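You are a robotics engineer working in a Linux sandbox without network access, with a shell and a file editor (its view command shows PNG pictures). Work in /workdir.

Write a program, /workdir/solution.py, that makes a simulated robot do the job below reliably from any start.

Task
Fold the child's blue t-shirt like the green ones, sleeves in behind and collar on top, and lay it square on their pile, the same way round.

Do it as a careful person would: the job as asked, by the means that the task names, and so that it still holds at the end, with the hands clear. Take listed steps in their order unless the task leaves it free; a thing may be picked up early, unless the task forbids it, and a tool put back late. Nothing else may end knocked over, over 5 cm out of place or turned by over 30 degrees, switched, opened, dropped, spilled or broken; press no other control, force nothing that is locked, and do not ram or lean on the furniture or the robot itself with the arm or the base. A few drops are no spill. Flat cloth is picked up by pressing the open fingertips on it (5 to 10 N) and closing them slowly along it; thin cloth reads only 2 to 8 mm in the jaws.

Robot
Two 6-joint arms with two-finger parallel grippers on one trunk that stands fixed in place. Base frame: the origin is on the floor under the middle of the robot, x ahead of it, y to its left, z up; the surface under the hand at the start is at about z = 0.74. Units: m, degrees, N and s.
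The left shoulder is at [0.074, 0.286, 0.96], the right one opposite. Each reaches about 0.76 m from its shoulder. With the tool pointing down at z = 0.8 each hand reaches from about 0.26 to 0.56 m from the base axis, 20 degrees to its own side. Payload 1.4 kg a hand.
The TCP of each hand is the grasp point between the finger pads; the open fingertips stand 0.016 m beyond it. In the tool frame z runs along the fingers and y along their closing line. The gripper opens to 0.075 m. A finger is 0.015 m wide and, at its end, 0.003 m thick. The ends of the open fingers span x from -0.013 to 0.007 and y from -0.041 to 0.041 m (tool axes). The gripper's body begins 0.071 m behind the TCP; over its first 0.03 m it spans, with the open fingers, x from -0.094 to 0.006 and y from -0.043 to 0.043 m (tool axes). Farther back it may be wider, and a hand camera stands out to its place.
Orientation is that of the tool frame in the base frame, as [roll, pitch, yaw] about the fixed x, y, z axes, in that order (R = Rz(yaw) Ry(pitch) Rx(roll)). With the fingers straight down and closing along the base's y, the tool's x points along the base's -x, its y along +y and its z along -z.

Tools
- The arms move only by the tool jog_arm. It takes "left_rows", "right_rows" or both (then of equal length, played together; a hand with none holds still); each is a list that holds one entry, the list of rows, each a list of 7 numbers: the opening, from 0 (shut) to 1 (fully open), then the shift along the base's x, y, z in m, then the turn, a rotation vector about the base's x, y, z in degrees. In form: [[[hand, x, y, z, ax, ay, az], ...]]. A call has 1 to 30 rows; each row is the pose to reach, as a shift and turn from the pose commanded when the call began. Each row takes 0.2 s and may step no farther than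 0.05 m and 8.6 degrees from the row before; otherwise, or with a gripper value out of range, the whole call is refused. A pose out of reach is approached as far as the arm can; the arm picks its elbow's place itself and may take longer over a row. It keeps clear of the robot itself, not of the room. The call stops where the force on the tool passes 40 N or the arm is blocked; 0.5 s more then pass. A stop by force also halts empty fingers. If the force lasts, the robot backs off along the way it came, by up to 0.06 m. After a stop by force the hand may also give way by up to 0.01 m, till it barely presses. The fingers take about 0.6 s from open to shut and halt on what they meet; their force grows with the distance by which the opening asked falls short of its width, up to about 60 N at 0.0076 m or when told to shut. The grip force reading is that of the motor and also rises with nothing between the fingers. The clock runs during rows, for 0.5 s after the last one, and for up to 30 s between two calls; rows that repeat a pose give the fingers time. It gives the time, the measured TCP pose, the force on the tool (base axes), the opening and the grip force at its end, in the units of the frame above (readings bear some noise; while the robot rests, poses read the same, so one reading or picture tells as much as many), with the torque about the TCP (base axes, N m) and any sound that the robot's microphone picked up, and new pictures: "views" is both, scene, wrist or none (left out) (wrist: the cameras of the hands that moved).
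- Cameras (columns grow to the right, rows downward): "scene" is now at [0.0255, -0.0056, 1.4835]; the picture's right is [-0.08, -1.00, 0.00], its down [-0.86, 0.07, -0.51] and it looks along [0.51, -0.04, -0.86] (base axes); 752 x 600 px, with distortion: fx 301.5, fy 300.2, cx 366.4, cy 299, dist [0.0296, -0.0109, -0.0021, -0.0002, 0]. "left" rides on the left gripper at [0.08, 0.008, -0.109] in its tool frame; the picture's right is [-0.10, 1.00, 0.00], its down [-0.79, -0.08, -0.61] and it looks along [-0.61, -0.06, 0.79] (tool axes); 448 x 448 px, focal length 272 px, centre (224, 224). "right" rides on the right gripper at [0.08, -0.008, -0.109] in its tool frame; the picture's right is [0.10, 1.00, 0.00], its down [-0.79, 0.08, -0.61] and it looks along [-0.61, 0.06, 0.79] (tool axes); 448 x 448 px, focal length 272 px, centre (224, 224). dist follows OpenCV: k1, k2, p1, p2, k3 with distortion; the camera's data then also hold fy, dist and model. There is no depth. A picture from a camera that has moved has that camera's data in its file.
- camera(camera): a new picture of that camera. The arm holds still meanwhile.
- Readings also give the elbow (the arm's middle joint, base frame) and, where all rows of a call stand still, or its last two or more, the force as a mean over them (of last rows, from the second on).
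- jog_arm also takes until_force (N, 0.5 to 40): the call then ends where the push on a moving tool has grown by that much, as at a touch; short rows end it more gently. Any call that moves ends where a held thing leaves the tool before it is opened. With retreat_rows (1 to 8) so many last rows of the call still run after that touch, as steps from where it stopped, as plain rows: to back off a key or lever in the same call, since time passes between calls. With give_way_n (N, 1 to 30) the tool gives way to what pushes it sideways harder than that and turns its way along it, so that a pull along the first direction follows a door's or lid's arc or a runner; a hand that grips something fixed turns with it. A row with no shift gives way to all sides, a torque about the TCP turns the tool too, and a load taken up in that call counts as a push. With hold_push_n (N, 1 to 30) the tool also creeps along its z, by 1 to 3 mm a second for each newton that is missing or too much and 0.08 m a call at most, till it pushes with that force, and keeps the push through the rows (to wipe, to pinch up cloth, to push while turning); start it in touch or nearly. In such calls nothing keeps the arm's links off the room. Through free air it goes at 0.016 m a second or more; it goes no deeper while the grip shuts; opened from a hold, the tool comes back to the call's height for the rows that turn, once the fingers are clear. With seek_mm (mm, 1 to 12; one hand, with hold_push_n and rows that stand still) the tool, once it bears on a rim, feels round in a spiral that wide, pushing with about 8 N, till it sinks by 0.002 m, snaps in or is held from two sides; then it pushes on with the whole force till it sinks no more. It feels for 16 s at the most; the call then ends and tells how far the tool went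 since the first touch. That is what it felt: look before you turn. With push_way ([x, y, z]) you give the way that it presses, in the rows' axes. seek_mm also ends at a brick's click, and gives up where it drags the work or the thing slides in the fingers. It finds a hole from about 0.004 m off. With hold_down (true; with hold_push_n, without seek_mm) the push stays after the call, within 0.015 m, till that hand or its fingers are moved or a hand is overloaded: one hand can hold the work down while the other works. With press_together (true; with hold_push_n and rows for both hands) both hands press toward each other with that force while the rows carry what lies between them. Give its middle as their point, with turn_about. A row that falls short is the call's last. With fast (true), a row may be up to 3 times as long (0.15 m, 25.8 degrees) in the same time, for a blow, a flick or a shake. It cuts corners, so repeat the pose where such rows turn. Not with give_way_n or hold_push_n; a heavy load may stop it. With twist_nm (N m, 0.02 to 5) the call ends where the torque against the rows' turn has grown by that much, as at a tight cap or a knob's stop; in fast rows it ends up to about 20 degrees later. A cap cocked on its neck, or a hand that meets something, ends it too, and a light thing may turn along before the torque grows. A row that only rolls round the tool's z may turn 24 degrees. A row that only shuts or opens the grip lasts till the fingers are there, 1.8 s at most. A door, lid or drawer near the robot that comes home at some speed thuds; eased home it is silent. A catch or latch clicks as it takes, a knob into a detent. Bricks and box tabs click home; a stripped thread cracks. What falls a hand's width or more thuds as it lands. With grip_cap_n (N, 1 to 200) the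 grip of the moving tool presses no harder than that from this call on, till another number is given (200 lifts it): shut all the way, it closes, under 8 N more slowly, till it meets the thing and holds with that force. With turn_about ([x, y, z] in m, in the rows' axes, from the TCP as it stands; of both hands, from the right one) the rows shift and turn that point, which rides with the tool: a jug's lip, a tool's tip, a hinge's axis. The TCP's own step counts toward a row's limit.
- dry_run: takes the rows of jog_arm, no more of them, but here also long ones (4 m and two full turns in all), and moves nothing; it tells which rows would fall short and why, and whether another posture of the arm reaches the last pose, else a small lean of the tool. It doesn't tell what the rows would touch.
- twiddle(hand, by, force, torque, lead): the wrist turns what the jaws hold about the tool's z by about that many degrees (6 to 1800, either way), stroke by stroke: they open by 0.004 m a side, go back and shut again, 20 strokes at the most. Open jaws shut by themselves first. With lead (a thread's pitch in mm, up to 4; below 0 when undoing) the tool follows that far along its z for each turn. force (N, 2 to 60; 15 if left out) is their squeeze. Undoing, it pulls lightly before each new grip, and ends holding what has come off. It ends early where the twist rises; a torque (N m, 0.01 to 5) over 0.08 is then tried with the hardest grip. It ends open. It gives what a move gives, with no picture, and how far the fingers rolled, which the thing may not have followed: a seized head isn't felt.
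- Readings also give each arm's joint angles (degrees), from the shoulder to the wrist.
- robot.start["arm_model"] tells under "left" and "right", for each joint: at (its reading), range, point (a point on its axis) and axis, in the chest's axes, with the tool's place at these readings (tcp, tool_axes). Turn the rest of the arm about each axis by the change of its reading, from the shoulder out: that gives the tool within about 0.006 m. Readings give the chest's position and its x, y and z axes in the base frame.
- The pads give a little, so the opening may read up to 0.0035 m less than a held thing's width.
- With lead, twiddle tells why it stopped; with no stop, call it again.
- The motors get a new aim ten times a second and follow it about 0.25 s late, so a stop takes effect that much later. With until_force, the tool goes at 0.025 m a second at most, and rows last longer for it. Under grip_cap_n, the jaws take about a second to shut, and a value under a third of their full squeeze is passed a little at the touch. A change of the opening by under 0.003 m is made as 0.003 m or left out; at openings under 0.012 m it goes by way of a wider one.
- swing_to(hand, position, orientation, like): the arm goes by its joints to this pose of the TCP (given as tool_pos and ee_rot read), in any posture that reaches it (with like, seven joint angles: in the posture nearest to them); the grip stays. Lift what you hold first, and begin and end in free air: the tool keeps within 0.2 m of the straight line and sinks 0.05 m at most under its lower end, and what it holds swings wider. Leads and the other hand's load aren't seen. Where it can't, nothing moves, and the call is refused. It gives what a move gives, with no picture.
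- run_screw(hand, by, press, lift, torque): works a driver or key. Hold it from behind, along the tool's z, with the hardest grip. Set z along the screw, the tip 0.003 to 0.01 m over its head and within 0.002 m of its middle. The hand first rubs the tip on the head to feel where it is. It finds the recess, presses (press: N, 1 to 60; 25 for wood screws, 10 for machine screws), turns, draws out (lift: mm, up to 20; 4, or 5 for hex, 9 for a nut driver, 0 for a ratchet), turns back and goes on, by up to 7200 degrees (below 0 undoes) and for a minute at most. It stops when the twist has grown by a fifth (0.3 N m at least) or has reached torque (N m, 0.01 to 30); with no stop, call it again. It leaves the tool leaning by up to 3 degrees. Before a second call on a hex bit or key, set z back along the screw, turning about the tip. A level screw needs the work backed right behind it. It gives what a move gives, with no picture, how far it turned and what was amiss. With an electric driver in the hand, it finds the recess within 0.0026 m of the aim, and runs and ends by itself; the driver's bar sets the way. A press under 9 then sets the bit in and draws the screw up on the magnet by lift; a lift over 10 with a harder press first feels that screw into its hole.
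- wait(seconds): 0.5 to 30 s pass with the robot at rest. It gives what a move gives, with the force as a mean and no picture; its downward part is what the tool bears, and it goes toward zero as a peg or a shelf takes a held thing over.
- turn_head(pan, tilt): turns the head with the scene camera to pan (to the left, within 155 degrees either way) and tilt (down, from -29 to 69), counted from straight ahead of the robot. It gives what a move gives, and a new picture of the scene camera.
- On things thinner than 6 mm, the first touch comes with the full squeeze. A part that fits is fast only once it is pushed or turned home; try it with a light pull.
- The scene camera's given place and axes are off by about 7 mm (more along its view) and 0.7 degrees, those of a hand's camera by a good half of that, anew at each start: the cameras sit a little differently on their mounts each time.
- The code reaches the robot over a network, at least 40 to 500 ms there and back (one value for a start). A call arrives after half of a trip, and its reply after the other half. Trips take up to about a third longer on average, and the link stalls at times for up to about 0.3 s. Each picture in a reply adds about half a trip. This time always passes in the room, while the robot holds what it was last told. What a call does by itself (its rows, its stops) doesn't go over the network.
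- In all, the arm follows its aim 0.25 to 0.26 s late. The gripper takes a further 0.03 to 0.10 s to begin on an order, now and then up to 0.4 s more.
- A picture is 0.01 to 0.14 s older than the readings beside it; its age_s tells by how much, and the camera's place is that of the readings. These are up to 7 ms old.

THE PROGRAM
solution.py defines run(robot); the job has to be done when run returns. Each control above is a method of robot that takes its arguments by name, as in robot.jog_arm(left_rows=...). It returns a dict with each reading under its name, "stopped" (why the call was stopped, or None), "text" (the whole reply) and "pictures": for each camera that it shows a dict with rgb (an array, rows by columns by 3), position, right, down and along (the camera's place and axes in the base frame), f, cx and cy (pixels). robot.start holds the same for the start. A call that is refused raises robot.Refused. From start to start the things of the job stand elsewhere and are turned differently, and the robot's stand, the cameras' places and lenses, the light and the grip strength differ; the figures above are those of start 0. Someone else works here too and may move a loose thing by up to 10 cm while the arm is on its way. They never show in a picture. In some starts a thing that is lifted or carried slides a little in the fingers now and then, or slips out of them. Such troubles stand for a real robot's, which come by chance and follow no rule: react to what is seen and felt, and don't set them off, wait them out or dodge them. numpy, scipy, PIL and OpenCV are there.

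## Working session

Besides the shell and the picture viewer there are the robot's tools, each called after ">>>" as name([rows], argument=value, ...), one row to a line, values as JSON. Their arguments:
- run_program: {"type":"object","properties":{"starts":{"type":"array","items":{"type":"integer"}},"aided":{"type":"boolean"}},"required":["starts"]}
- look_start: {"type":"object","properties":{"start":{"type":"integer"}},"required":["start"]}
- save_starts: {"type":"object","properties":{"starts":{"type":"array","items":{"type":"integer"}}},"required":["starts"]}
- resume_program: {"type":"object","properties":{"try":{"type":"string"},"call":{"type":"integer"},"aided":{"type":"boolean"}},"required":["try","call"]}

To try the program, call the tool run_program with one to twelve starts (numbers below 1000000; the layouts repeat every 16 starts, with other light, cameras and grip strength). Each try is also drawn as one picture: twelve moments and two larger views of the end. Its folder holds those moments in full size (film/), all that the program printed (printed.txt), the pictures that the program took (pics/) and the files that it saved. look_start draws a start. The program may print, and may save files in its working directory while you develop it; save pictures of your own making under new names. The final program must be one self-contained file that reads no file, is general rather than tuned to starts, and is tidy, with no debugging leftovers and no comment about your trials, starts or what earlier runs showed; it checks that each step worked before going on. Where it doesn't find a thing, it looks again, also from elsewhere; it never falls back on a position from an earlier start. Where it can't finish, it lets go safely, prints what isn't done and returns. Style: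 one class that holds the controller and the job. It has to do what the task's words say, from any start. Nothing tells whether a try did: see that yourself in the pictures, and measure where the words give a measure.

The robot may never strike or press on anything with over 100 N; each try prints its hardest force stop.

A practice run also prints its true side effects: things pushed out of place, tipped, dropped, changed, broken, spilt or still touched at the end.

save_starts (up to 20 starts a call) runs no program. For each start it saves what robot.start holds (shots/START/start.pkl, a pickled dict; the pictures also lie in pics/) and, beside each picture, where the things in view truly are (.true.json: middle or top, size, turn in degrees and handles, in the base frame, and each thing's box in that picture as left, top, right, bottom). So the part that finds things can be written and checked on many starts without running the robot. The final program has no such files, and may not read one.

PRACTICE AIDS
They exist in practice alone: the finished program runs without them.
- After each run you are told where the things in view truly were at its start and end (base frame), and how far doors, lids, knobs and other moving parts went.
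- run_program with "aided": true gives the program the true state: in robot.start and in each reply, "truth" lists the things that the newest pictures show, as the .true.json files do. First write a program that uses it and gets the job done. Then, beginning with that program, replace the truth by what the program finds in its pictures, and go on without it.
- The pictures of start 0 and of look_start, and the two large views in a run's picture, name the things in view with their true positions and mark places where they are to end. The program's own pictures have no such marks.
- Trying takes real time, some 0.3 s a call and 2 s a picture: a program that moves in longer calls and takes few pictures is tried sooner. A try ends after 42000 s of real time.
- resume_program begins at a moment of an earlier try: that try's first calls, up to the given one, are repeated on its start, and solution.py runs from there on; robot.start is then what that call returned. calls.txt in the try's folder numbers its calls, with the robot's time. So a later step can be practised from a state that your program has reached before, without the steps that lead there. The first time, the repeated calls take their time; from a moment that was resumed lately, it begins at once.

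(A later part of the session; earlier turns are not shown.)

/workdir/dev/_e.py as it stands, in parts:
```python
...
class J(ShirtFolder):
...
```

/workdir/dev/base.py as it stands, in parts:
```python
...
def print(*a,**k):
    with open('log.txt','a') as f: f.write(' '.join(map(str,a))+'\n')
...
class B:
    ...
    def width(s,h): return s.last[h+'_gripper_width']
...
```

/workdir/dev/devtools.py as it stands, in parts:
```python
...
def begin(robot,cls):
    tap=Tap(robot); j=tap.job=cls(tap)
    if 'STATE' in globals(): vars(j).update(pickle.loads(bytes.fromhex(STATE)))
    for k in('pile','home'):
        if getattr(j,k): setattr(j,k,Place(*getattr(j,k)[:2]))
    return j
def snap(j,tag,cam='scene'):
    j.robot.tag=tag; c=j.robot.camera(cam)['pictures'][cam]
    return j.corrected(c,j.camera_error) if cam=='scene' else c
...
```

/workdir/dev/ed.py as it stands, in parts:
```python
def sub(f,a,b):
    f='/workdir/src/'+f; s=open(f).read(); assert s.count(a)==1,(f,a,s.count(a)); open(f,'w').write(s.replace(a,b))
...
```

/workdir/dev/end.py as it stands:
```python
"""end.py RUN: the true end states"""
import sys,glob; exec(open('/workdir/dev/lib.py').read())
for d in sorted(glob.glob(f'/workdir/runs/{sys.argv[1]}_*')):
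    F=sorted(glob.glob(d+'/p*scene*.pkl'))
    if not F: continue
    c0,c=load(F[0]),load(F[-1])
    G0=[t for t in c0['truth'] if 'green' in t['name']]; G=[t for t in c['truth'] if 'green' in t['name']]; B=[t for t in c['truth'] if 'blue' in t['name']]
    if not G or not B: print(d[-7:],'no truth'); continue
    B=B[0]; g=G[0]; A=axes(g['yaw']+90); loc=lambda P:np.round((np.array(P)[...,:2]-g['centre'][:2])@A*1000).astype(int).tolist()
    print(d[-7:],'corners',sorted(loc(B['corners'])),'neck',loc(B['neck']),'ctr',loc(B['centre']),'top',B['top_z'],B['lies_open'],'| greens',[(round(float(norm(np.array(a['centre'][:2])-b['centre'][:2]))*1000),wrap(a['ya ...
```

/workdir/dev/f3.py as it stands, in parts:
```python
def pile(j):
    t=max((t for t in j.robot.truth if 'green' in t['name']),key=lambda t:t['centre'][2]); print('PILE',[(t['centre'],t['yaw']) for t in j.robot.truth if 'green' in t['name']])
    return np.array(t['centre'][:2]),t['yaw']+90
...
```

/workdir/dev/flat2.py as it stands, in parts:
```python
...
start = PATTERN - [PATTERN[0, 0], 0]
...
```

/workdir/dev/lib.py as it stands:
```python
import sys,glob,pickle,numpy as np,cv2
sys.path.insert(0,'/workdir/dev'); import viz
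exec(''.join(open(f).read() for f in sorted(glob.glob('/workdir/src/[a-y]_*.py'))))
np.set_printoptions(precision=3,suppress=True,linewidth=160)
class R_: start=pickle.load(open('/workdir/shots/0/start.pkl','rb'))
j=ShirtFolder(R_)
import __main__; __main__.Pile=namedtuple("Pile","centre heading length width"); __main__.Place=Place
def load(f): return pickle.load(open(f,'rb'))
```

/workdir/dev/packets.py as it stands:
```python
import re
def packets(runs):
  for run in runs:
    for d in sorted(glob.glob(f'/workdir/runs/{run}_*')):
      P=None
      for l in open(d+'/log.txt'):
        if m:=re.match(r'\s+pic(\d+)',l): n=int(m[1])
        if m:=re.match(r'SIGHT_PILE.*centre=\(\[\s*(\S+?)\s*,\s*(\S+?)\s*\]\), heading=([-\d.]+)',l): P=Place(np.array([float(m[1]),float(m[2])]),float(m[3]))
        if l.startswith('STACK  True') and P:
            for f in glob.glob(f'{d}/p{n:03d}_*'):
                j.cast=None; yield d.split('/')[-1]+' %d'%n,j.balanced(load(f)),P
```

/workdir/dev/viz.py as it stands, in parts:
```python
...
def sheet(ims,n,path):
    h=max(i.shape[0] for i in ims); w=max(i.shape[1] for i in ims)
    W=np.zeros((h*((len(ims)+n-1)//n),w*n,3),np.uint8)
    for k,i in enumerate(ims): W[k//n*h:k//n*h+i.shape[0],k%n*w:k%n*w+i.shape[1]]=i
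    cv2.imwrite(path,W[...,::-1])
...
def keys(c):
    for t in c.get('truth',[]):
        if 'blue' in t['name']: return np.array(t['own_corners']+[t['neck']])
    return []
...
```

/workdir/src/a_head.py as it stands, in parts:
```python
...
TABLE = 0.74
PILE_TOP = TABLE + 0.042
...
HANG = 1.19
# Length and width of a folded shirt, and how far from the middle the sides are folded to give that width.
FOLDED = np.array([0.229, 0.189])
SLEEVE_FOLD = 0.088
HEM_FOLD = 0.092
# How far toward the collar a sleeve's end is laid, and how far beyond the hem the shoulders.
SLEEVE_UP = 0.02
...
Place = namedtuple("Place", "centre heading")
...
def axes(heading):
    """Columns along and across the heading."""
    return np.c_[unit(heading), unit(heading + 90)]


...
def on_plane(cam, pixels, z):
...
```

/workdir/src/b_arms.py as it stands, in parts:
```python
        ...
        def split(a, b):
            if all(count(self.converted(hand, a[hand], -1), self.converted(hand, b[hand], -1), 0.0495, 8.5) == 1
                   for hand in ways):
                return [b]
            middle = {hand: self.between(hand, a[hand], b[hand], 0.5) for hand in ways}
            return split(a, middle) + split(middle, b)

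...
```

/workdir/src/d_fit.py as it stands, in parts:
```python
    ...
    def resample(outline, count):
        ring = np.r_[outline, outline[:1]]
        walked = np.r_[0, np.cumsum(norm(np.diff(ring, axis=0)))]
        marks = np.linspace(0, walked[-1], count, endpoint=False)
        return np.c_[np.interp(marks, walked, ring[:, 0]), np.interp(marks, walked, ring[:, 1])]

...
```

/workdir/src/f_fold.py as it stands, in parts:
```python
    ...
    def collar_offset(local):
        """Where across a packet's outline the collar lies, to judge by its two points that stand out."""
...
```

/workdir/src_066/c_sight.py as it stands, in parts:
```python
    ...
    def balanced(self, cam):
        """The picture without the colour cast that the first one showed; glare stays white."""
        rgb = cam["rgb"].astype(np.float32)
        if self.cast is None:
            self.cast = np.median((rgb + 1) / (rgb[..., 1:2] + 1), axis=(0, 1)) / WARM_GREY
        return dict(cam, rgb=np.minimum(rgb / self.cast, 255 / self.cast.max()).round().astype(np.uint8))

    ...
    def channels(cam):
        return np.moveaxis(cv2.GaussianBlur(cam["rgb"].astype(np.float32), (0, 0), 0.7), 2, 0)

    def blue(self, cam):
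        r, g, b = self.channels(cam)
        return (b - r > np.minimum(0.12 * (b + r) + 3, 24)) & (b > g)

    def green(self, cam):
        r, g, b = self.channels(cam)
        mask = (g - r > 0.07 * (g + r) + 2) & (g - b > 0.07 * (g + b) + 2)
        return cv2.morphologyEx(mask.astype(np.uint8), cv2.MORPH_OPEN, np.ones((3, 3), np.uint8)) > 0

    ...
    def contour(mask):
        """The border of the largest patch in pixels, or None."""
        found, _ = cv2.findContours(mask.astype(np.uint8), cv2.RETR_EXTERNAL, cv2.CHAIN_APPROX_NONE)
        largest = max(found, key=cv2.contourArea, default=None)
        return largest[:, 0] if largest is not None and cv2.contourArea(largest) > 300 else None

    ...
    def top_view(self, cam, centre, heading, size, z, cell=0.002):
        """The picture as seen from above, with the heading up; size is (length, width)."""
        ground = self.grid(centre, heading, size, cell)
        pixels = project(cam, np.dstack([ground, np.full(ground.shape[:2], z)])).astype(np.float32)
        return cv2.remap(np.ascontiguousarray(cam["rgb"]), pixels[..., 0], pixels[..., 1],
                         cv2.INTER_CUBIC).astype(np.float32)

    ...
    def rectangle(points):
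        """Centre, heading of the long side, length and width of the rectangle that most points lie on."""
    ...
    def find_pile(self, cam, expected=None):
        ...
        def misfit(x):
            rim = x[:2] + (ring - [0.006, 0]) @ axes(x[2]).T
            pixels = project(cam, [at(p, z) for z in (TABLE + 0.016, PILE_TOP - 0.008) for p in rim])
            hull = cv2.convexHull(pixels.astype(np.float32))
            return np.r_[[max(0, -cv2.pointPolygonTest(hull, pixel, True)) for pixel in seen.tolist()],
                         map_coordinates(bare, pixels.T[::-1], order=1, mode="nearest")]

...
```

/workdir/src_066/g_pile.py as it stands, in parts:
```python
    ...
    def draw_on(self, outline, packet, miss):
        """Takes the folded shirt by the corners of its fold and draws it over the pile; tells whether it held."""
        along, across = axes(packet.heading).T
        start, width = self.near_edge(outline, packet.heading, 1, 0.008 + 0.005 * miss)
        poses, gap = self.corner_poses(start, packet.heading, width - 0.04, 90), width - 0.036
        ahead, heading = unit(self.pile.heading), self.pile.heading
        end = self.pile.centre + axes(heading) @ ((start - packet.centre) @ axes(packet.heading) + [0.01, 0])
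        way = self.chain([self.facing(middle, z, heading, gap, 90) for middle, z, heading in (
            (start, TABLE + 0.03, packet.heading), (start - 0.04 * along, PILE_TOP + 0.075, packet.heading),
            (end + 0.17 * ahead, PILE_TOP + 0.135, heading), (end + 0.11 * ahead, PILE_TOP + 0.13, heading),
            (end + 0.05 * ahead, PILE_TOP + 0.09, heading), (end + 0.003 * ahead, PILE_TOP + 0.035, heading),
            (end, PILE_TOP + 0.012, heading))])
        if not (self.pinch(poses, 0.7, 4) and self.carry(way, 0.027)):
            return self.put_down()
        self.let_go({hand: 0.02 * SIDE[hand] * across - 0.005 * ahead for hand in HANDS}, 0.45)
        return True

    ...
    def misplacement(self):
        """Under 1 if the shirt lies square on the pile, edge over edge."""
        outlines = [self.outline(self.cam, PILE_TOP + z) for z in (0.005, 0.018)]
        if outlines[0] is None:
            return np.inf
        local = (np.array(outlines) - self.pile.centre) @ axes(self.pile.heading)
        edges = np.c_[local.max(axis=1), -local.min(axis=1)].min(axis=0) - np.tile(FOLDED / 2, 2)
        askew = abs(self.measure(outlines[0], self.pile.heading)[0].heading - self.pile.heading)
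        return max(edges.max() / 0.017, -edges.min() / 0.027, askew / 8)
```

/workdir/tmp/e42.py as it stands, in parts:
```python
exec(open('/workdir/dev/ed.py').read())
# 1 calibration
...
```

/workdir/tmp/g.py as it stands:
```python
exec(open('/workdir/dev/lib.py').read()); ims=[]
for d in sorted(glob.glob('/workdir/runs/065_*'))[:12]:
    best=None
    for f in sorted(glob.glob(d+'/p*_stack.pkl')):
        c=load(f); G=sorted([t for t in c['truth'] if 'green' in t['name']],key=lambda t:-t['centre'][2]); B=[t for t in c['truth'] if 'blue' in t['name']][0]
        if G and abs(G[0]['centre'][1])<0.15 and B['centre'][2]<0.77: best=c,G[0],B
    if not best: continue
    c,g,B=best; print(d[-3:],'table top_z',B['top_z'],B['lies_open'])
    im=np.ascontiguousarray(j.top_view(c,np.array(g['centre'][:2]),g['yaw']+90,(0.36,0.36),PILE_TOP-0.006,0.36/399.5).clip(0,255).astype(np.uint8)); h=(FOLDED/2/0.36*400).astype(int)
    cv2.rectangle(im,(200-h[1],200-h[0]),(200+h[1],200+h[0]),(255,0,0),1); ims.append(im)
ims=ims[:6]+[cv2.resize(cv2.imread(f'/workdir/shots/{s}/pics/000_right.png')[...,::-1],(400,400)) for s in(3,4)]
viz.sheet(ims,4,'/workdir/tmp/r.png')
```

View /workdir/tmp/r.png

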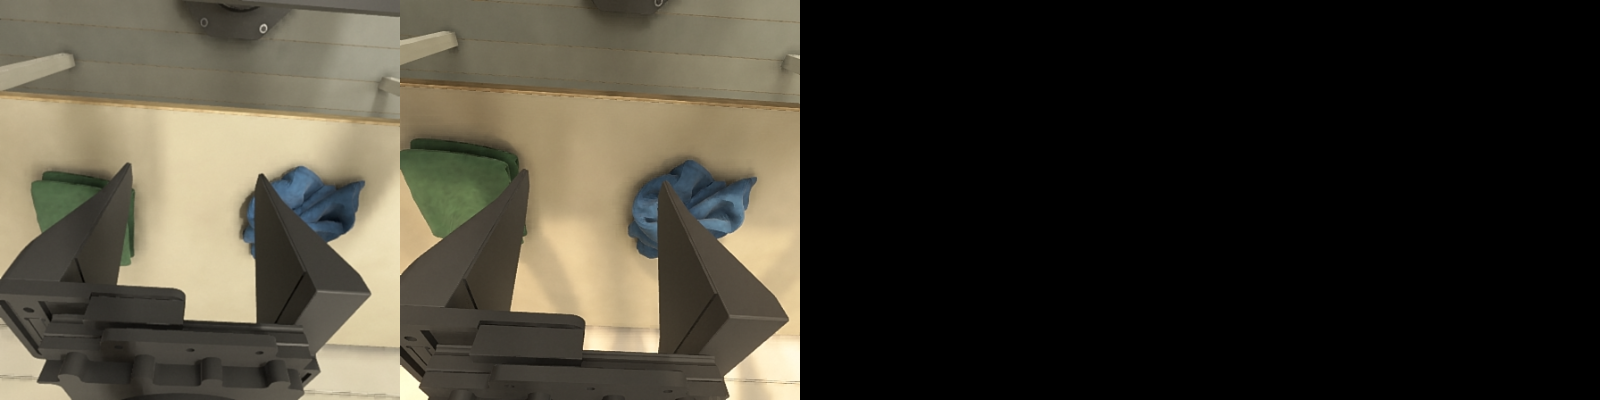

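```bash
cd /workdir; sed -i "s#p\*_stack.pkl#p0[4-9]*.pkl#; s#^ims=ims\[:6\].*#ims=ims[:8]#" tmp/g.py; python tmp/g.py; python dev/end.py 065
```

```text
tart306 corners [[188, 276], [269, 501], [311, 96], [441, 515]] neck [251, 474] ctr [279, 356] top 0.808 0.37 | greens [(110, 6.0), (111, 7.0)] low [3, 10] -2.0
tart311 corners [[-102, 96], [-92, -100], [101, -87], [103, 104]] neck [124, 5] ctr [-8, 4] top 0.82 0.31 | greens [(6, 13.0), (10, 16.0)] low [-1, 8] 0.0
tart321 no truth
tart323 corners [[-110, 93], [-103, -96], [104, 100], [106, -91]] neck [118, 7] ctr [-12, 4] top 0.817 0.31 | greens [] low [0, 0] 0.0
tart324 no truth
tart326 corners [[-112, -89], [-99, 103], [94, -99], [102, 90]] neck [109, -9] ctr [-16, -6] top 0.818 0.31 | greens [(17, -9.0), (18, -8.0)] low [-4, 2] -1.0
tart328 corners [[-108, 81], [-102, -97], [94, 92], [104, -85]] neck [108, 6] ctr [-11, 0] top 0.818 0.28 | greens [(22, -15.0), (18, -12.0)] low [3, -2] 1.0
tart332 corners [[-109, -95], [-100, 98], [104, -98], [106, 77]] neck [113, -7] ctr [-15, -6] top 0.816 0.3 | greens [(18, 15.0), (21, 19.0)] low [2, -4] 1.0
tart333 no truth
tart337 corners [[-110, -78], [-101, 95], [99, -106], [111, 74]] neck [120, -24] ctr [-10, -1] top 0.82 0.29 | greens [(12, -9.0), (10, -5.0)] low [7, 3] 1.0
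tart341 no truth
tart357 no truthTraceback (most recent call last):
  File "/workdir/tmp/g.py", line 12, in <module>
    viz.sheet(ims,4,'/workdir/tmp/r.png')
    ~~~~~~~~~^^^^^^^^^^^^^^^^^^^^^^^^^^^^
  File "/workdir/dev/viz.py", line 16, in sheet
    h=max(i.shape[0] for i in ims); w=max(i.shape[1] for i in ims)
ValueError: max() iterable argument is empty
```

View /workdir/tmp/r.png

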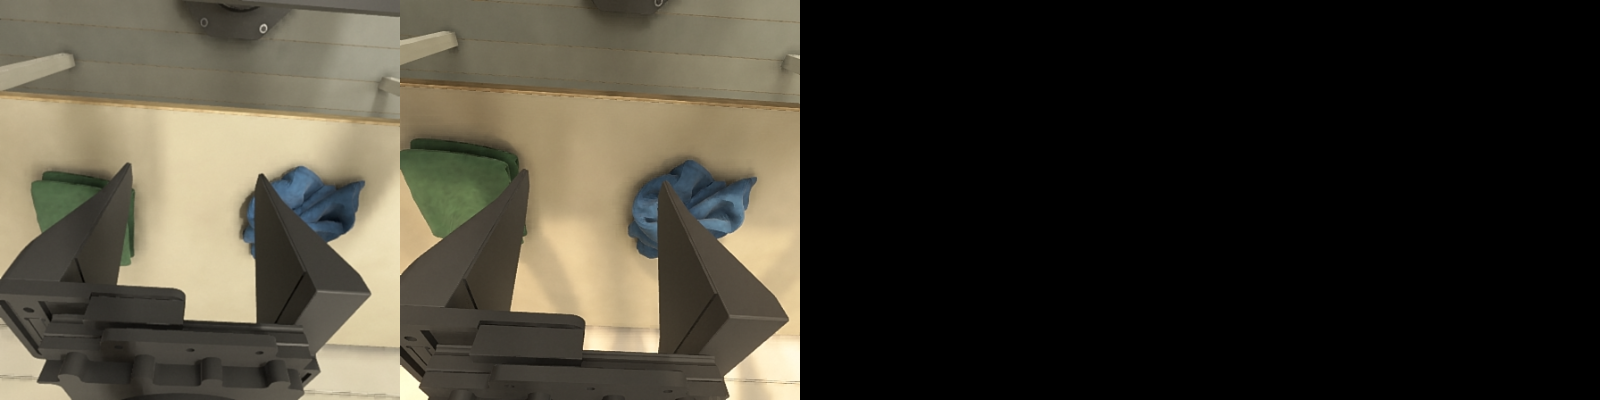

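```bash
cd /workdir; cat > tmp/g.py <<'E'
exec(open('/workdir/dev/lib.py').read()); ims=[]
for d in sorted(glob.glob('/workdir/runs/065_*'))[:12]:
    F=sorted(glob.glob(d+'/p*_stack.pkl'))
    for f in F:
        c=load(f); B=[t for t in c['truth'] if 'blue' in t['name']][0]; print(d[-3:],f[-22:],round(B['top_z']-(TABLE if B['centre'][2]<0.77 else PILE_TOP),3),B['centre'][2],B['lies_open'])
    if len(F)>1:
        c=load(F[1]); P=Place(*c['pile'])
        im=np.ascontiguousarray(j.top_view(c,*P,(0.36,0.36),PILE_TOP-0.006,0.36/399.5).clip(0,255).astype(np.uint8)); h=(FOLDED/2/0.36*400).astype(int)
        cv2.rectangle(im,(200-h[1],200-h[0]),(200+h[1],200+h[0]),(255,0,0),1); ims.append(im)
viz.sheet(ims[:8],4,'/workdir/tmp/r.png')
E
python tmp/g.py
```

```text
306 6/p060_scene_stack.pkl 0.052 0.757 0.29
306 6/p064_scene_stack.pkl 0.052 0.757 0.29
306 6/p067_scene_stack.pkl 0.039 0.796 0.31
306 6/p109_scene_stack.pkl 0.035 0.753 0.31
306 6/p113_scene_stack.pkl 0.035 0.753 0.31
306 6/p116_scene_stack.pkl 0.03 0.793 0.32
311 1/p069_scene_stack.pkl 0.045 0.756 0.3
311 1/p073_scene_stack.pkl 0.045 0.756 0.3
311 1/p076_scene_stack.pkl 0.038 0.795 0.31
323 3/p059_scene_stack.pkl 0.039 0.755 0.29
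323 3/p063_scene_stack.pkl 0.039 0.755 0.29
323 3/p066_scene_stack.pkl 0.035 0.796 0.31
324 4/p056_scene_stack.pkl 0.055 0.757 0.26
324 4/p060_scene_stack.pkl 0.055 0.757 0.26
324 4/p063_scene_stack.pkl 0.041 0.796 0.3
326 6/p049_scene_stack.pkl 0.041 0.755 0.29
326 6/p053_scene_stack.pkl 0.041 0.755 0.29
326 6/p056_scene_stack.pkl 0.035 0.795 0.31
328 8/p064_scene_stack.pkl 0.044 0.757 0.28
328 8/p068_scene_stack.pkl 0.044 0.757 0.28
328 8/p071_scene_stack.pkl 0.037 0.797 0.29
328 8/p107_scene_stack.pkl 0.04 0.755 0.27
328 8/p111_scene_stack.pkl 0.04 0.755 0.27
328 8/p114_scene_stack.pkl 0.036 0.796 0.28
332 2/p047_scene_stack.pkl 0.041 0.755 0.28
332 2/p051_scene_stack.pkl 0.041 0.755 0.28
332 2/p054_scene_stack.pkl 0.034 0.795 0.3
333 3/p051_scene_stack.pkl 0.042 0.755 0.29
333 3/p055_scene_stack.pkl 0.042 0.755 0.29
333 3/p058_scene_stack.pkl 0.037 0.795 0.3
337 7/p066_scene_stack.pkl 0.044 0.756 0.28
337 7/p071_scene_stack.pkl 0.044 0.756 0.28
337 7/p074_scene_stack.pkl 0.038 0.797 0.29
341 1/p072_scene_stack.pkl 0.042 0.758 0.27
341 1/p076_scene_stack.pkl 0.042 0.758 0.27
341 1/p079_scene_stack.pkl 0.04 0.798 0.28
341 1/p110_scene_stack.pkl 0.039 0.755 0.3
341 1/p114_scene_stack.pkl 0.039 0.755 0.3
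341 1/p117_scene_stack.pkl 0.038 0.796 0.31
357 7/p071_scene_stack.pkl 0.046 0.757 0.28
357 7/p075_scene_stack.pkl 0.046 0.757 0.28
357 7/p078_scene_stack.pkl 0.042 0.798 0.28
```

View /workdir/tmp/r.png

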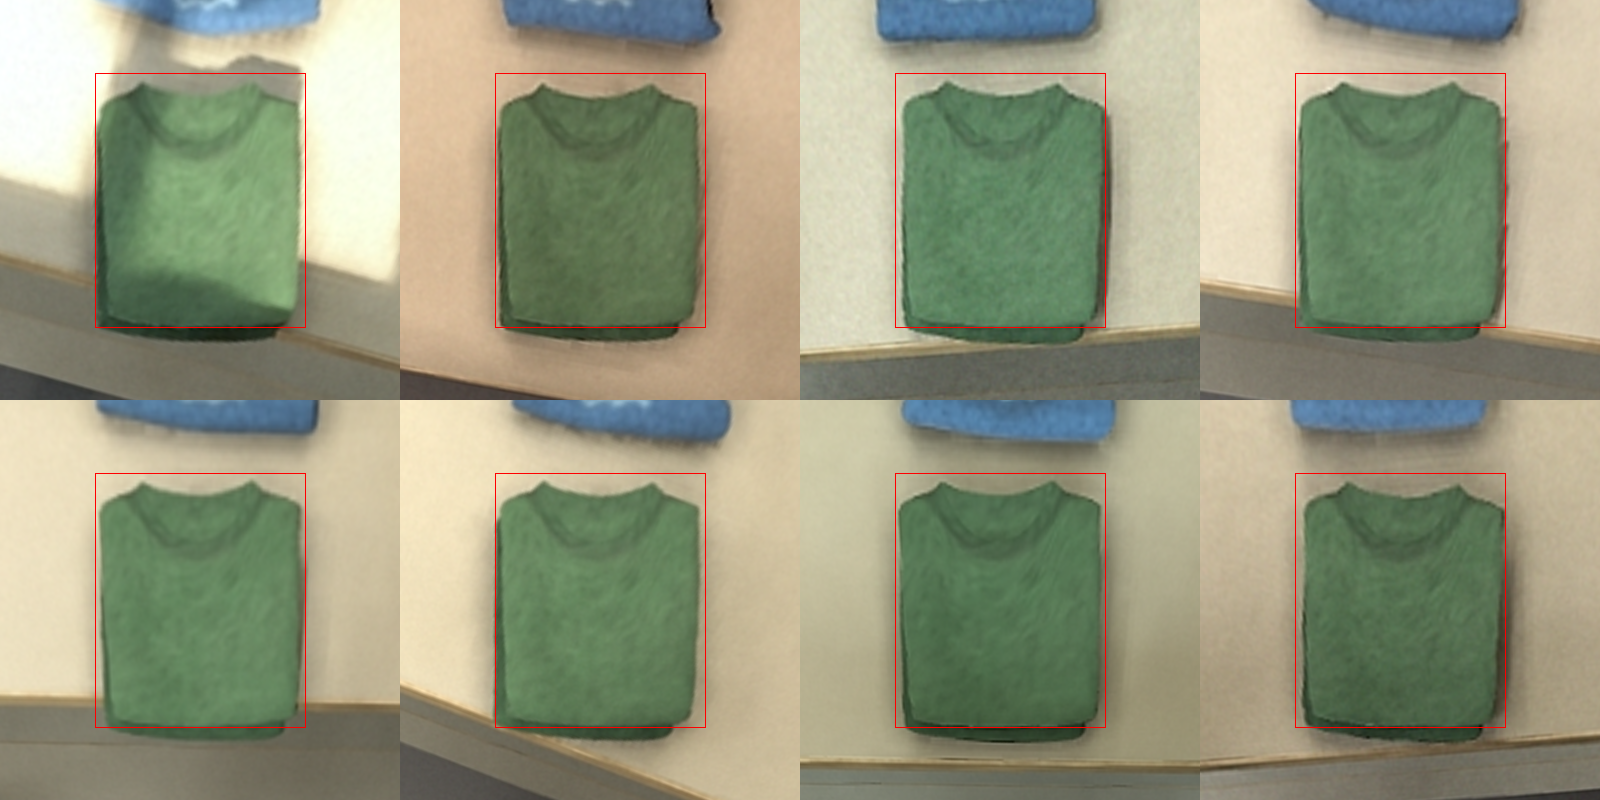

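```bash
cd /workdir; cat > tmp/g.py <<'E'
exec(open('/workdir/dev/lib.py').read()); groups={}
for d in sorted(glob.glob('/workdir/runs/0[56]*_*')):
    for f in sorted(glob.glob(d+'/p*_prepare.pkl'))[:1]:
        c=load(f); G=sorted([t for t in c['truth'] if 'green' in t['name']],key=lambda t:-t['centre'][2])
        if not G or G[0]['centre'][2]<0.76: continue
        g=G[0]; P=Place(np.array(g['centre'][:2]),g['yaw']+90); v=(P.centre-c['position'][:2])@axes(P.heading)
        if P.centre[0]<0.3: continue
        j.cast=None; c=j.balanced(c)
        im=j.top_view(c,*P,(0.3,0.3),PILE_TOP-0.006,0.0005)
        groups.setdefault(0 if v[1]>-0.33 else 1 if v[1]>-0.5 else 2,[]).append((v,im/np.median(im)*130))
ims=[]
for k in sorted(groups):
    print(k,len(groups[k]),np.mean([v for v,_ in groups[k]],0))
    im=np.ascontiguousarray(np.mean([i for _,i in groups[k]],0).clip(0,255).astype(np.uint8)); h=(FOLDED/2/0.0005).astype(int)
    cv2.rectangle(im,(300-h[1],300-h[0]),(300+h[1],300+h[0]),(255,0,0),1); cv2.line(im,(300,0),(300,600),(255,0,0)); ims.append(im)
viz.sheet(ims,3,'/workdir/tmp/r.png')
E
python tmp/g.py
```

```text
0 7 [ 0.599 -0.206]
1 8 [ 0.43  -0.451]
2 6 [ 0.341 -0.578]
```

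View /workdir/tmp/r.png

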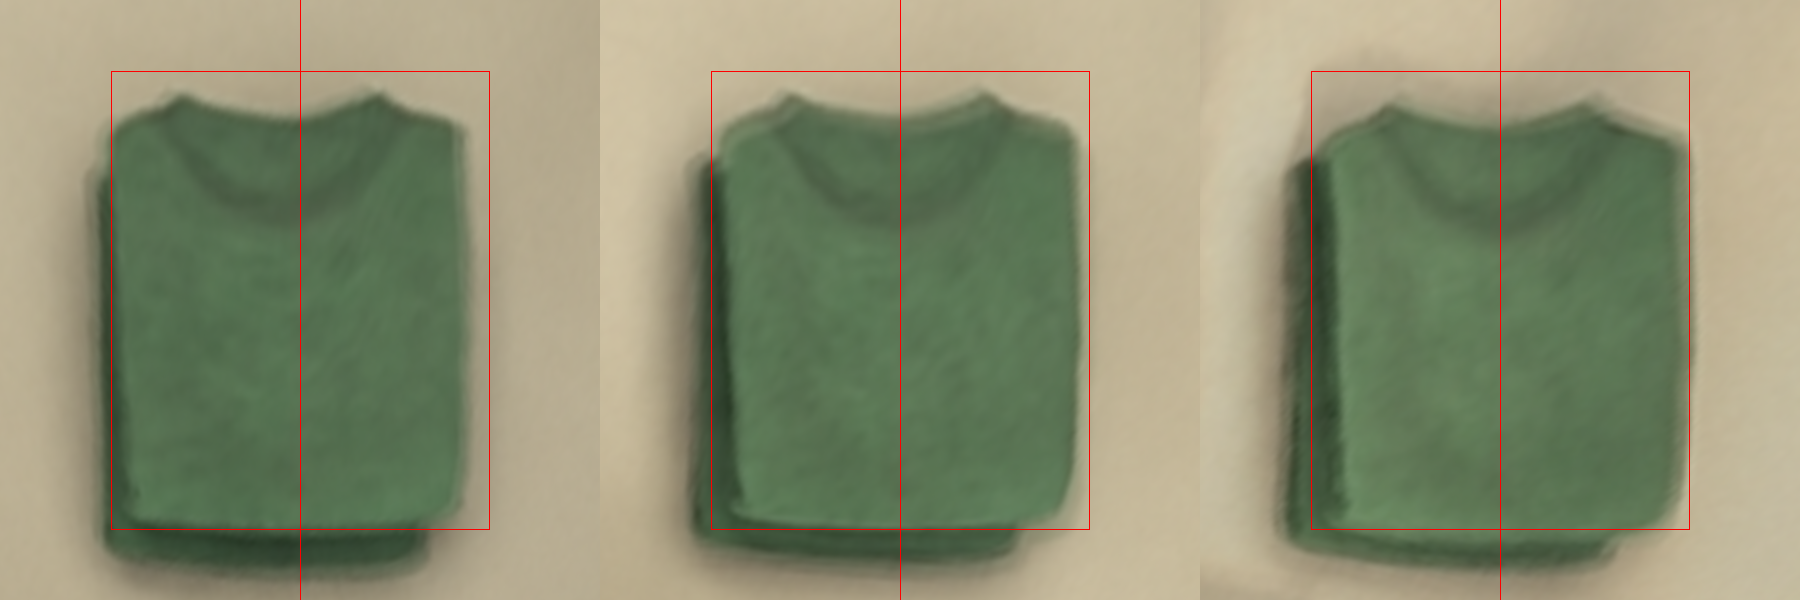

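```bash
cd /workdir; cat > tmp/g2.py <<'E'
import sys; exec(open('/workdir/dev/lib.py').read()); exec(open('/workdir/dev/packets.py').read())
def marks(mask,c,P,zf,zb,zs):
    B=j.contour(mask); L=lambda z:(j.resample(on_plane(c,B,z),800)-P.centre)@axes(P.heading)
    f,b,s=L(zf),L(zb),L(zs); o=j.collar_offset(f)
    tips=np.mean([f[np.abs(f[:,1]-o-k*0.048)<0.015,0].max() for k in(1,-1)]); dip=f[np.abs(f[:,1]-o)<0.01,0].max()
    back=b[np.abs(b[:,1])<0.05,0].min(); W=[np.ptp(s[np.abs(s[:,0]-x)<0.01,1]) for x in(0.06,0,-0.07)]
    return np.r_[tips,dip,back,W,np.ptp(s[:,1])]*1000
for run in sys.argv[1:]:
  R=[];Gs=[]
  for name,c,P in packets([run]):
    if abs(P.centre[1])>0.12: continue
    d,n=name.split(); F=[f for f in sorted(glob.glob(f'/workdir/runs/{d}/p*_stack.pkl')) if int(f.split('/')[-1][1:4])<int(n)]; g=j.balanced(load(F[-1]))
    G=j.channels(g)[1]; m=j.green(g); m=m&(G>0.72*np.median(G[m])); m=cv2.morphologyEx(m.astype(np.uint8),cv2.MORPH_CLOSE,np.ones((5,5),np.uint8))>0
    a=marks(j.green(g),g,P,0.776,0.776,0.772); a[2]=marks(m,g,P,0.776,0.774,0.772)[2]
    b=marks(j.blue(c),c,P,0.787,0.795,0.795); K=viz.keys(c); k=(K[:,:2]-P.centre)@axes(P.heading)*1000
    print(name,'green',np.round(a),'blue',np.round(b),'neck',np.round(k[4]),'hem',np.round(k[:2,0])); R.append(np.r_[b,k[4,0]]); Gs.append(a)
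  print(run,'mean',np.round(np.median(Gs,0)),np.round(np.mean(R,0)),np.round(np.std(R,0)))
E
python tmp/g2.py 058 060 065; grep -H '^OVERLAP' src_0*/a_head.py
```

```text
058_start200 60 green [  98.   88. -115.  174.  173.  169.  175.] blue [ 108.   98. -111.  184.  182.  179.  187.] neck [103.  -1.] hem [59. 60.]
058_start202 60 green [ 103.   94. -113.  179.  175.  171.  179.] blue [ 109.   97. -113.  182.  186.  186.  190.] neck [107.   1.] hem [74. 53.]
058_start204 53 green [ 102.   92. -114.  177.  178.  174.  178.] blue [ 117.  105. -102.  207.  202.  195.  208.] neck [112.  -6.] hem [88. 51.]
058_start205 57 green [ 100.   91. -125.  178.  175.  172.  178.] blue [ 112.  101. -110.  191.  193.  191.  194.] neck [103.  -7.] hem [41. 29.]
058_start208 60 green [ 101.   92. -115.  177.  173.  170.  178.] blue [ 115.  109. -109.  191.  193.  194.  197.] neck [115.  -1.] hem [60. 62.]
058_start211 65 green [ 101.   92. -113.  180.  180.  179.  184.] blue [ 114.  109. -105.  185.  190.  193.  195.] neck [114.   8.] hem [69. 55.]
058_start212 68 green [  99.   91. -114.  177.  177.  174.  178.] blue [ 107.   96. -108.  200.  201.  204.  212.] neck [96.  7.] hem [69. 72.]
058_start214 58 green [ 101.   92. -121.  177.  176.  174.  179.] blue [ 113.  103. -115.  182.  178.  185.  188.] neck [108.   8.] hem [61. 48.]
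058 mean [ 101.   92. -114.  177.  176.  173.  178.] [ 112.  102. -109.  190.  191.  191.  196.  107.] [3. 5. 4. 9. 8. 7. 8. 6.]
060_start304 61 green [  99.   90. -124.  174.  174.  170.  176.] blue [ 118.  108. -104.  199.  198.  199.  201.] neck [118.   9.] hem [58. 49.]
060_start311 81 green [  97.   88. -124.  178.  173.  169.  178.] blue [ 113.  108. -107.  214.  208.  189.  217.] neck [110.   1.] hem [70. 65.]
060_start311 136 green [  96.   87. -122.  178.  174.  166.  178.] blue [ 107.  100. -109.  191.  199.  179.  201.] neck [102.  -1.] hem [73. 80.]
060_start313 67 green [  99.   92. -114.  175.  175.  173.  177.] blue [ 109.   99. -109.  180.  182.  174.  191.] neck [106.  26.] hem [65. 66.]
060_start314 61 green [ 101.   92. -114.  177.  174.  171.  179.] blue [ 110.  102. -110.  192.  194.  187.  196.] neck [110. -10.] hem [79. 61.]
060_start315 61 green [ 100.   90. -113.  177.  178.  175.  179.] blue [ 103.  100. -110.  188.  185.  180.  189.] neck [108.  -5.] hem [55. 58.]
060_start315 101 green [  98.   90. -113.  174.  176.  173.  177.] blue [ 112.  102. -105.  184.  186.  188.  194.] neck [109.  23.] hem [63. 52.]
060_start318 64 green [ 101.   92. -114.  174.  174.  170.  175.] blue [ 119.  110. -112.  187.  191.  195.  199.] neck [117.  21.] hem [40. 59.]
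060_start319 61 green [  98.   89. -123.  173.  175.  172.  176.] blue [ 114.  106. -118.  185.  183.  179.  187.] neck [107.  16.] hem [47. 52.]
060 mean [  99.   90. -114.  175.  174.  171.  177.] [ 112.  104. -109.  191.  192.  185.  197.  110.] [ 5.  4.  4. 10.  8.  8.  8.  5.]
065_start306 67 green [ 99.  90. -94. 173. 175. 175. 176.] blue [ 119.  108. -104.  211.  208.  204.  220.] neck [119.  34.] hem [83. 44.]
065_start306 116 green [  99.   91. -115.  170.  170.  171.  173.] blue [ 117.  109. -118.  198.  197.  210.  210.] neck [124.  15.] hem [42. 49.]
065_start311 76 green [  98.   89. -113.  175.  176.  172.  176.] blue [ 125.  120. -108.  197.  199.  196.  204.] neck [121.   8.] hem [52. 62.]
065_start323 66 green [ 100.   92. -124.  176.  176.  174.  180.] blue [ 125.  114. -114.  198.  191.  195.  198.] neck [120.   4.] hem [45. 36.]
065_start324 63 green [ 101.   93. -121.  177.  178.  176.  180.] blue [ 125.  116. -114.  191.  187.  194.  203.] neck [118. -22.] hem [26. 17.]
065_start326 56 green [ 100.   91. -123.  175.  174.  173.  177.] blue [ 118.  107. -113.  197.  198.  201.  204.] neck [111. -16.] hem [58. 31.]
065_start328 71 green [ 102.   92. -113.  180.  180.  178.  182.] blue [ 120.  114. -107.  199.  196.  192.  205.] neck [117.  27.] hem [68. 48.]
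065_start328 114 green [ 100.   91. -122.  182.  181.  177.  183.] blue [ 115.  104. -112.  180.  183.  190.  195.] neck [108.   5.] hem [60. 49.]
065_start332 54 green [ 103.   92. -113.  177.  178.  173.  179.] blue [ 120.  109. -117.  185.  187.  188.  195.] neck [116. -11.] hem [42. 45.]
065_start333 58 green [ 100.   91. -113.  176.  174.  171.  178.] blue [ 121.  111. -118.  191.  184.  179.  194.] neck [113. -16.] hem [39. 26.]
065 mean [ 100.   91. -114.  176.  176.  174.  178.] [ 120.  111. -113.  195.  193.  195.  203.  117.] [3. 5. 4. 8. 8. 8. 7. 5.]
src_042/a_head.py:OVERLAP = 0.03
src_045/a_head.py:OVERLAP = 0.03
src_046/a_head.py:OVERLAP = 0.03
src_052/a_head.py:OVERLAP = 0.03
src_054/a_head.py:OVERLAP = 0.03
src_058/a_head.py:OVERLAP = 0.032
src_059/a_head.py:OVERLAP = 0.032
src_061/a_head.py:OVERLAP = 0.052
src_066/a_head.py:OVERLAP = 0.052
```

```bash
cd /workdir; grep -H -E '^(SLEEVE_FOLD|HEM_FOLD)' src_05[489]/a_head.py src_06*/a_head.py; grep -h -E '^(SLEEVE_FOLD|HEM_FOLD|OVERLAP)' runs/058_start200/solution.py runs/060_start304/solution.py; grep -n 'FOLDED' src/*.py
```

```text
src_054/a_head.py:SLEEVE_FOLD = 0.093
src_054/a_head.py:HEM_FOLD = 0.087
src_058/a_head.py:SLEEVE_FOLD = 0.091
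src_058/a_head.py:HEM_FOLD = 0.092
src_059/a_head.py:SLEEVE_FOLD = 0.091
src_059/a_head.py:HEM_FOLD = 0.101
src_061/a_head.py:SLEEVE_FOLD = 0.091
src_061/a_head.py:HEM_FOLD = 0.092
src_066/a_head.py:SLEEVE_FOLD = 0.088
src_066/a_head.py:HEM_FOLD = 0.092
SLEEVE_FOLD = 0.091
HEM_FOLD = 0.092
OVERLAP = 0.032
SLEEVE_FOLD = 0.091
HEM_FOLD = 0.092
OVERLAP = 0.032
src/a_head.py:40:FOLDED = np.array([0.229, 0.189])
src/c_sight.py:118:        ring = self.resample(np.array([[1, 1], [1, -1], [-1, -1], [-1, 1]]) * FOLDED / 2, 60)
src/c_sight.py:155:        return self.blue({"rgb": self.top_view(cam, *place, FOLDED - 0.06, PILE_TOP)}).mean() > 0.2
src/f_fold.py:57:        return outline if length > 0.38 and width < FOLDED[1] + 0.04 else None
src/f_fold.py:149:        return max(np.abs((bulk + size) / 2 + [0.003, 0.005 - flank] - FOLDED).max() / 0.02, sticking_out / 0.014,
src/g_pile.py:19:        return self.blue({"rgb": self.top_view(self.cam, *place, FOLDED + 0.06, PILE_TOP + 0.018, 0.004)})
src/g_pile.py:44:        return (np.abs((points - self.pile.centre) @ axes(self.pile.heading)) < FOLDED / 2 + margin).all(axis=-1)
src/g_pile.py:64:            gaps = np.maximum(np.abs(local.real) - FOLDED[0] / 2, np.abs(local.imag) - FOLDED[1] / 2)
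src/g_pile.py:114:        depth, span, lever = FOLDED[face % 2] / 2, FOLDED[1 - face % 2] / 2 - 0.05, 0.012 * math.radians(twist) / length
src/g_pile.py:128:                tip = at(centre + axes(inward) @ [-FOLDED[face % 2] / 2 - 0.005 - back, aside], z)
src/g_pile.py:208:            half = np.abs(axes(self.pile.heading - self.heading)) @ FOLDED / 2
src/g_pile.py:221:        goal = Place(packet.centre - unit(packet.heading) * (length / 2 + FOLDED[0] / 2 + 0.04), packet.heading)
src/g_pile.py:277:        edges = np.c_[local.max(axis=1), -local.min(axis=1)].min(axis=0) - np.tile(FOLDED / 2, 2)
```

```bash
cd /workdir; sed -i 's/FOLDED/PILE_BOX/g' src/c_sight.py src/g_pile.py; cat > tmp/e.py <<'E'
exec(open('/workdir/dev/ed.py').read())
sub('a_head.py','''# Length and width of a folded shirt, and how far from the middle the sides are folded to give that width.
FOLDED = np.array([0.229, 0.189])
SLEEVE_FOLD = 0.088
HEM_FOLD = 0.092
''','''# Length and width of the box round the pile, and how far behind its middle that of the shirts' outline lies.
PILE_BOX = np.array([0.229, 0.189])
SETBACK = np.array([0.006, 0.0])
# Length and width of one folded shirt, and how far from the middle the sides are folded to give that width.
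FOLDED = np.array([0.217, 0.181])
SLEEVE_FOLD = 0.083
HEM_FOLD = 0.084
''')
sub('a_head.py','OVERLAP = 0.052','OVERLAP = 0.028')
sub('c_sight.py','(ring - [0.006, 0])','(ring - SETBACK)')
sub('f_fold.py','(bulk + size) / 2 + [0.003, 0.005 - flank] - FOLDED).max() / 0.02,','(bulk + size) / 2 + [0.004, -flank] - FOLDED).max() / 0.017,')
sub('f_fold.py','FOLDED[1] + 0.04 ','FOLDED[1] + 0.04 ')
sub('g_pile.py','@ axes(packet.heading) + [0.01, 0])','@ axes(packet.heading) - SETBACK + [0.01, 0])')
sub('g_pile.py','''@ axes(self.pile.heading)
        edges = np.c_[local.max(axis=1), -local.min(axis=1)].min(axis=0) - np.tile(PILE_BOX / 2, 2)''','''@ axes(self.pile.heading) + SETBACK
        edges = np.c_[local.max(axis=1), -local.min(axis=1)].min(axis=0) - np.tile(FOLDED / 2, 2)''')
sub('g_pile.py','-edges.min() / 0.027','-edges.min() / 0.022')
E
python tmp/e.py
sed -i 's/+ \[0.003, 0.005 - flank\] - FOLDED/+ [0.004, -flank] - FOLDED/' dev/parts.py dev/wr.py
cat > dev/y2.py <<'E'
class Late(Exception): pass
_park=J.park_pile
def park(j):
    if j.reading['t']>800: raise Late()
    return _park(j)
J.park_pile=park
def run(robot):
    global SLEEVE_FOLD,HEM_FOLD
    v=int(round(robot.start['pictures']['scene']['f']*10))%2
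    SLEEVE_FOLD,HEM_FOLD=[(0.083,0.084),(0.079,0.08)][v]; print('VARIANT',v)
    j=begin(robot,J)
    try: j.run(); print('END',j.pile,j.home); j.misplacement(); snap(j,'end')
    except Late: print('LATE')
    except Exception: print(traceback.format_exc())
E
cat dev/hdr.py dev/y2.py > dev/_e.py; python dev/mk2.py _e.py; python -c "import solution"
```

```text
(no output)
```

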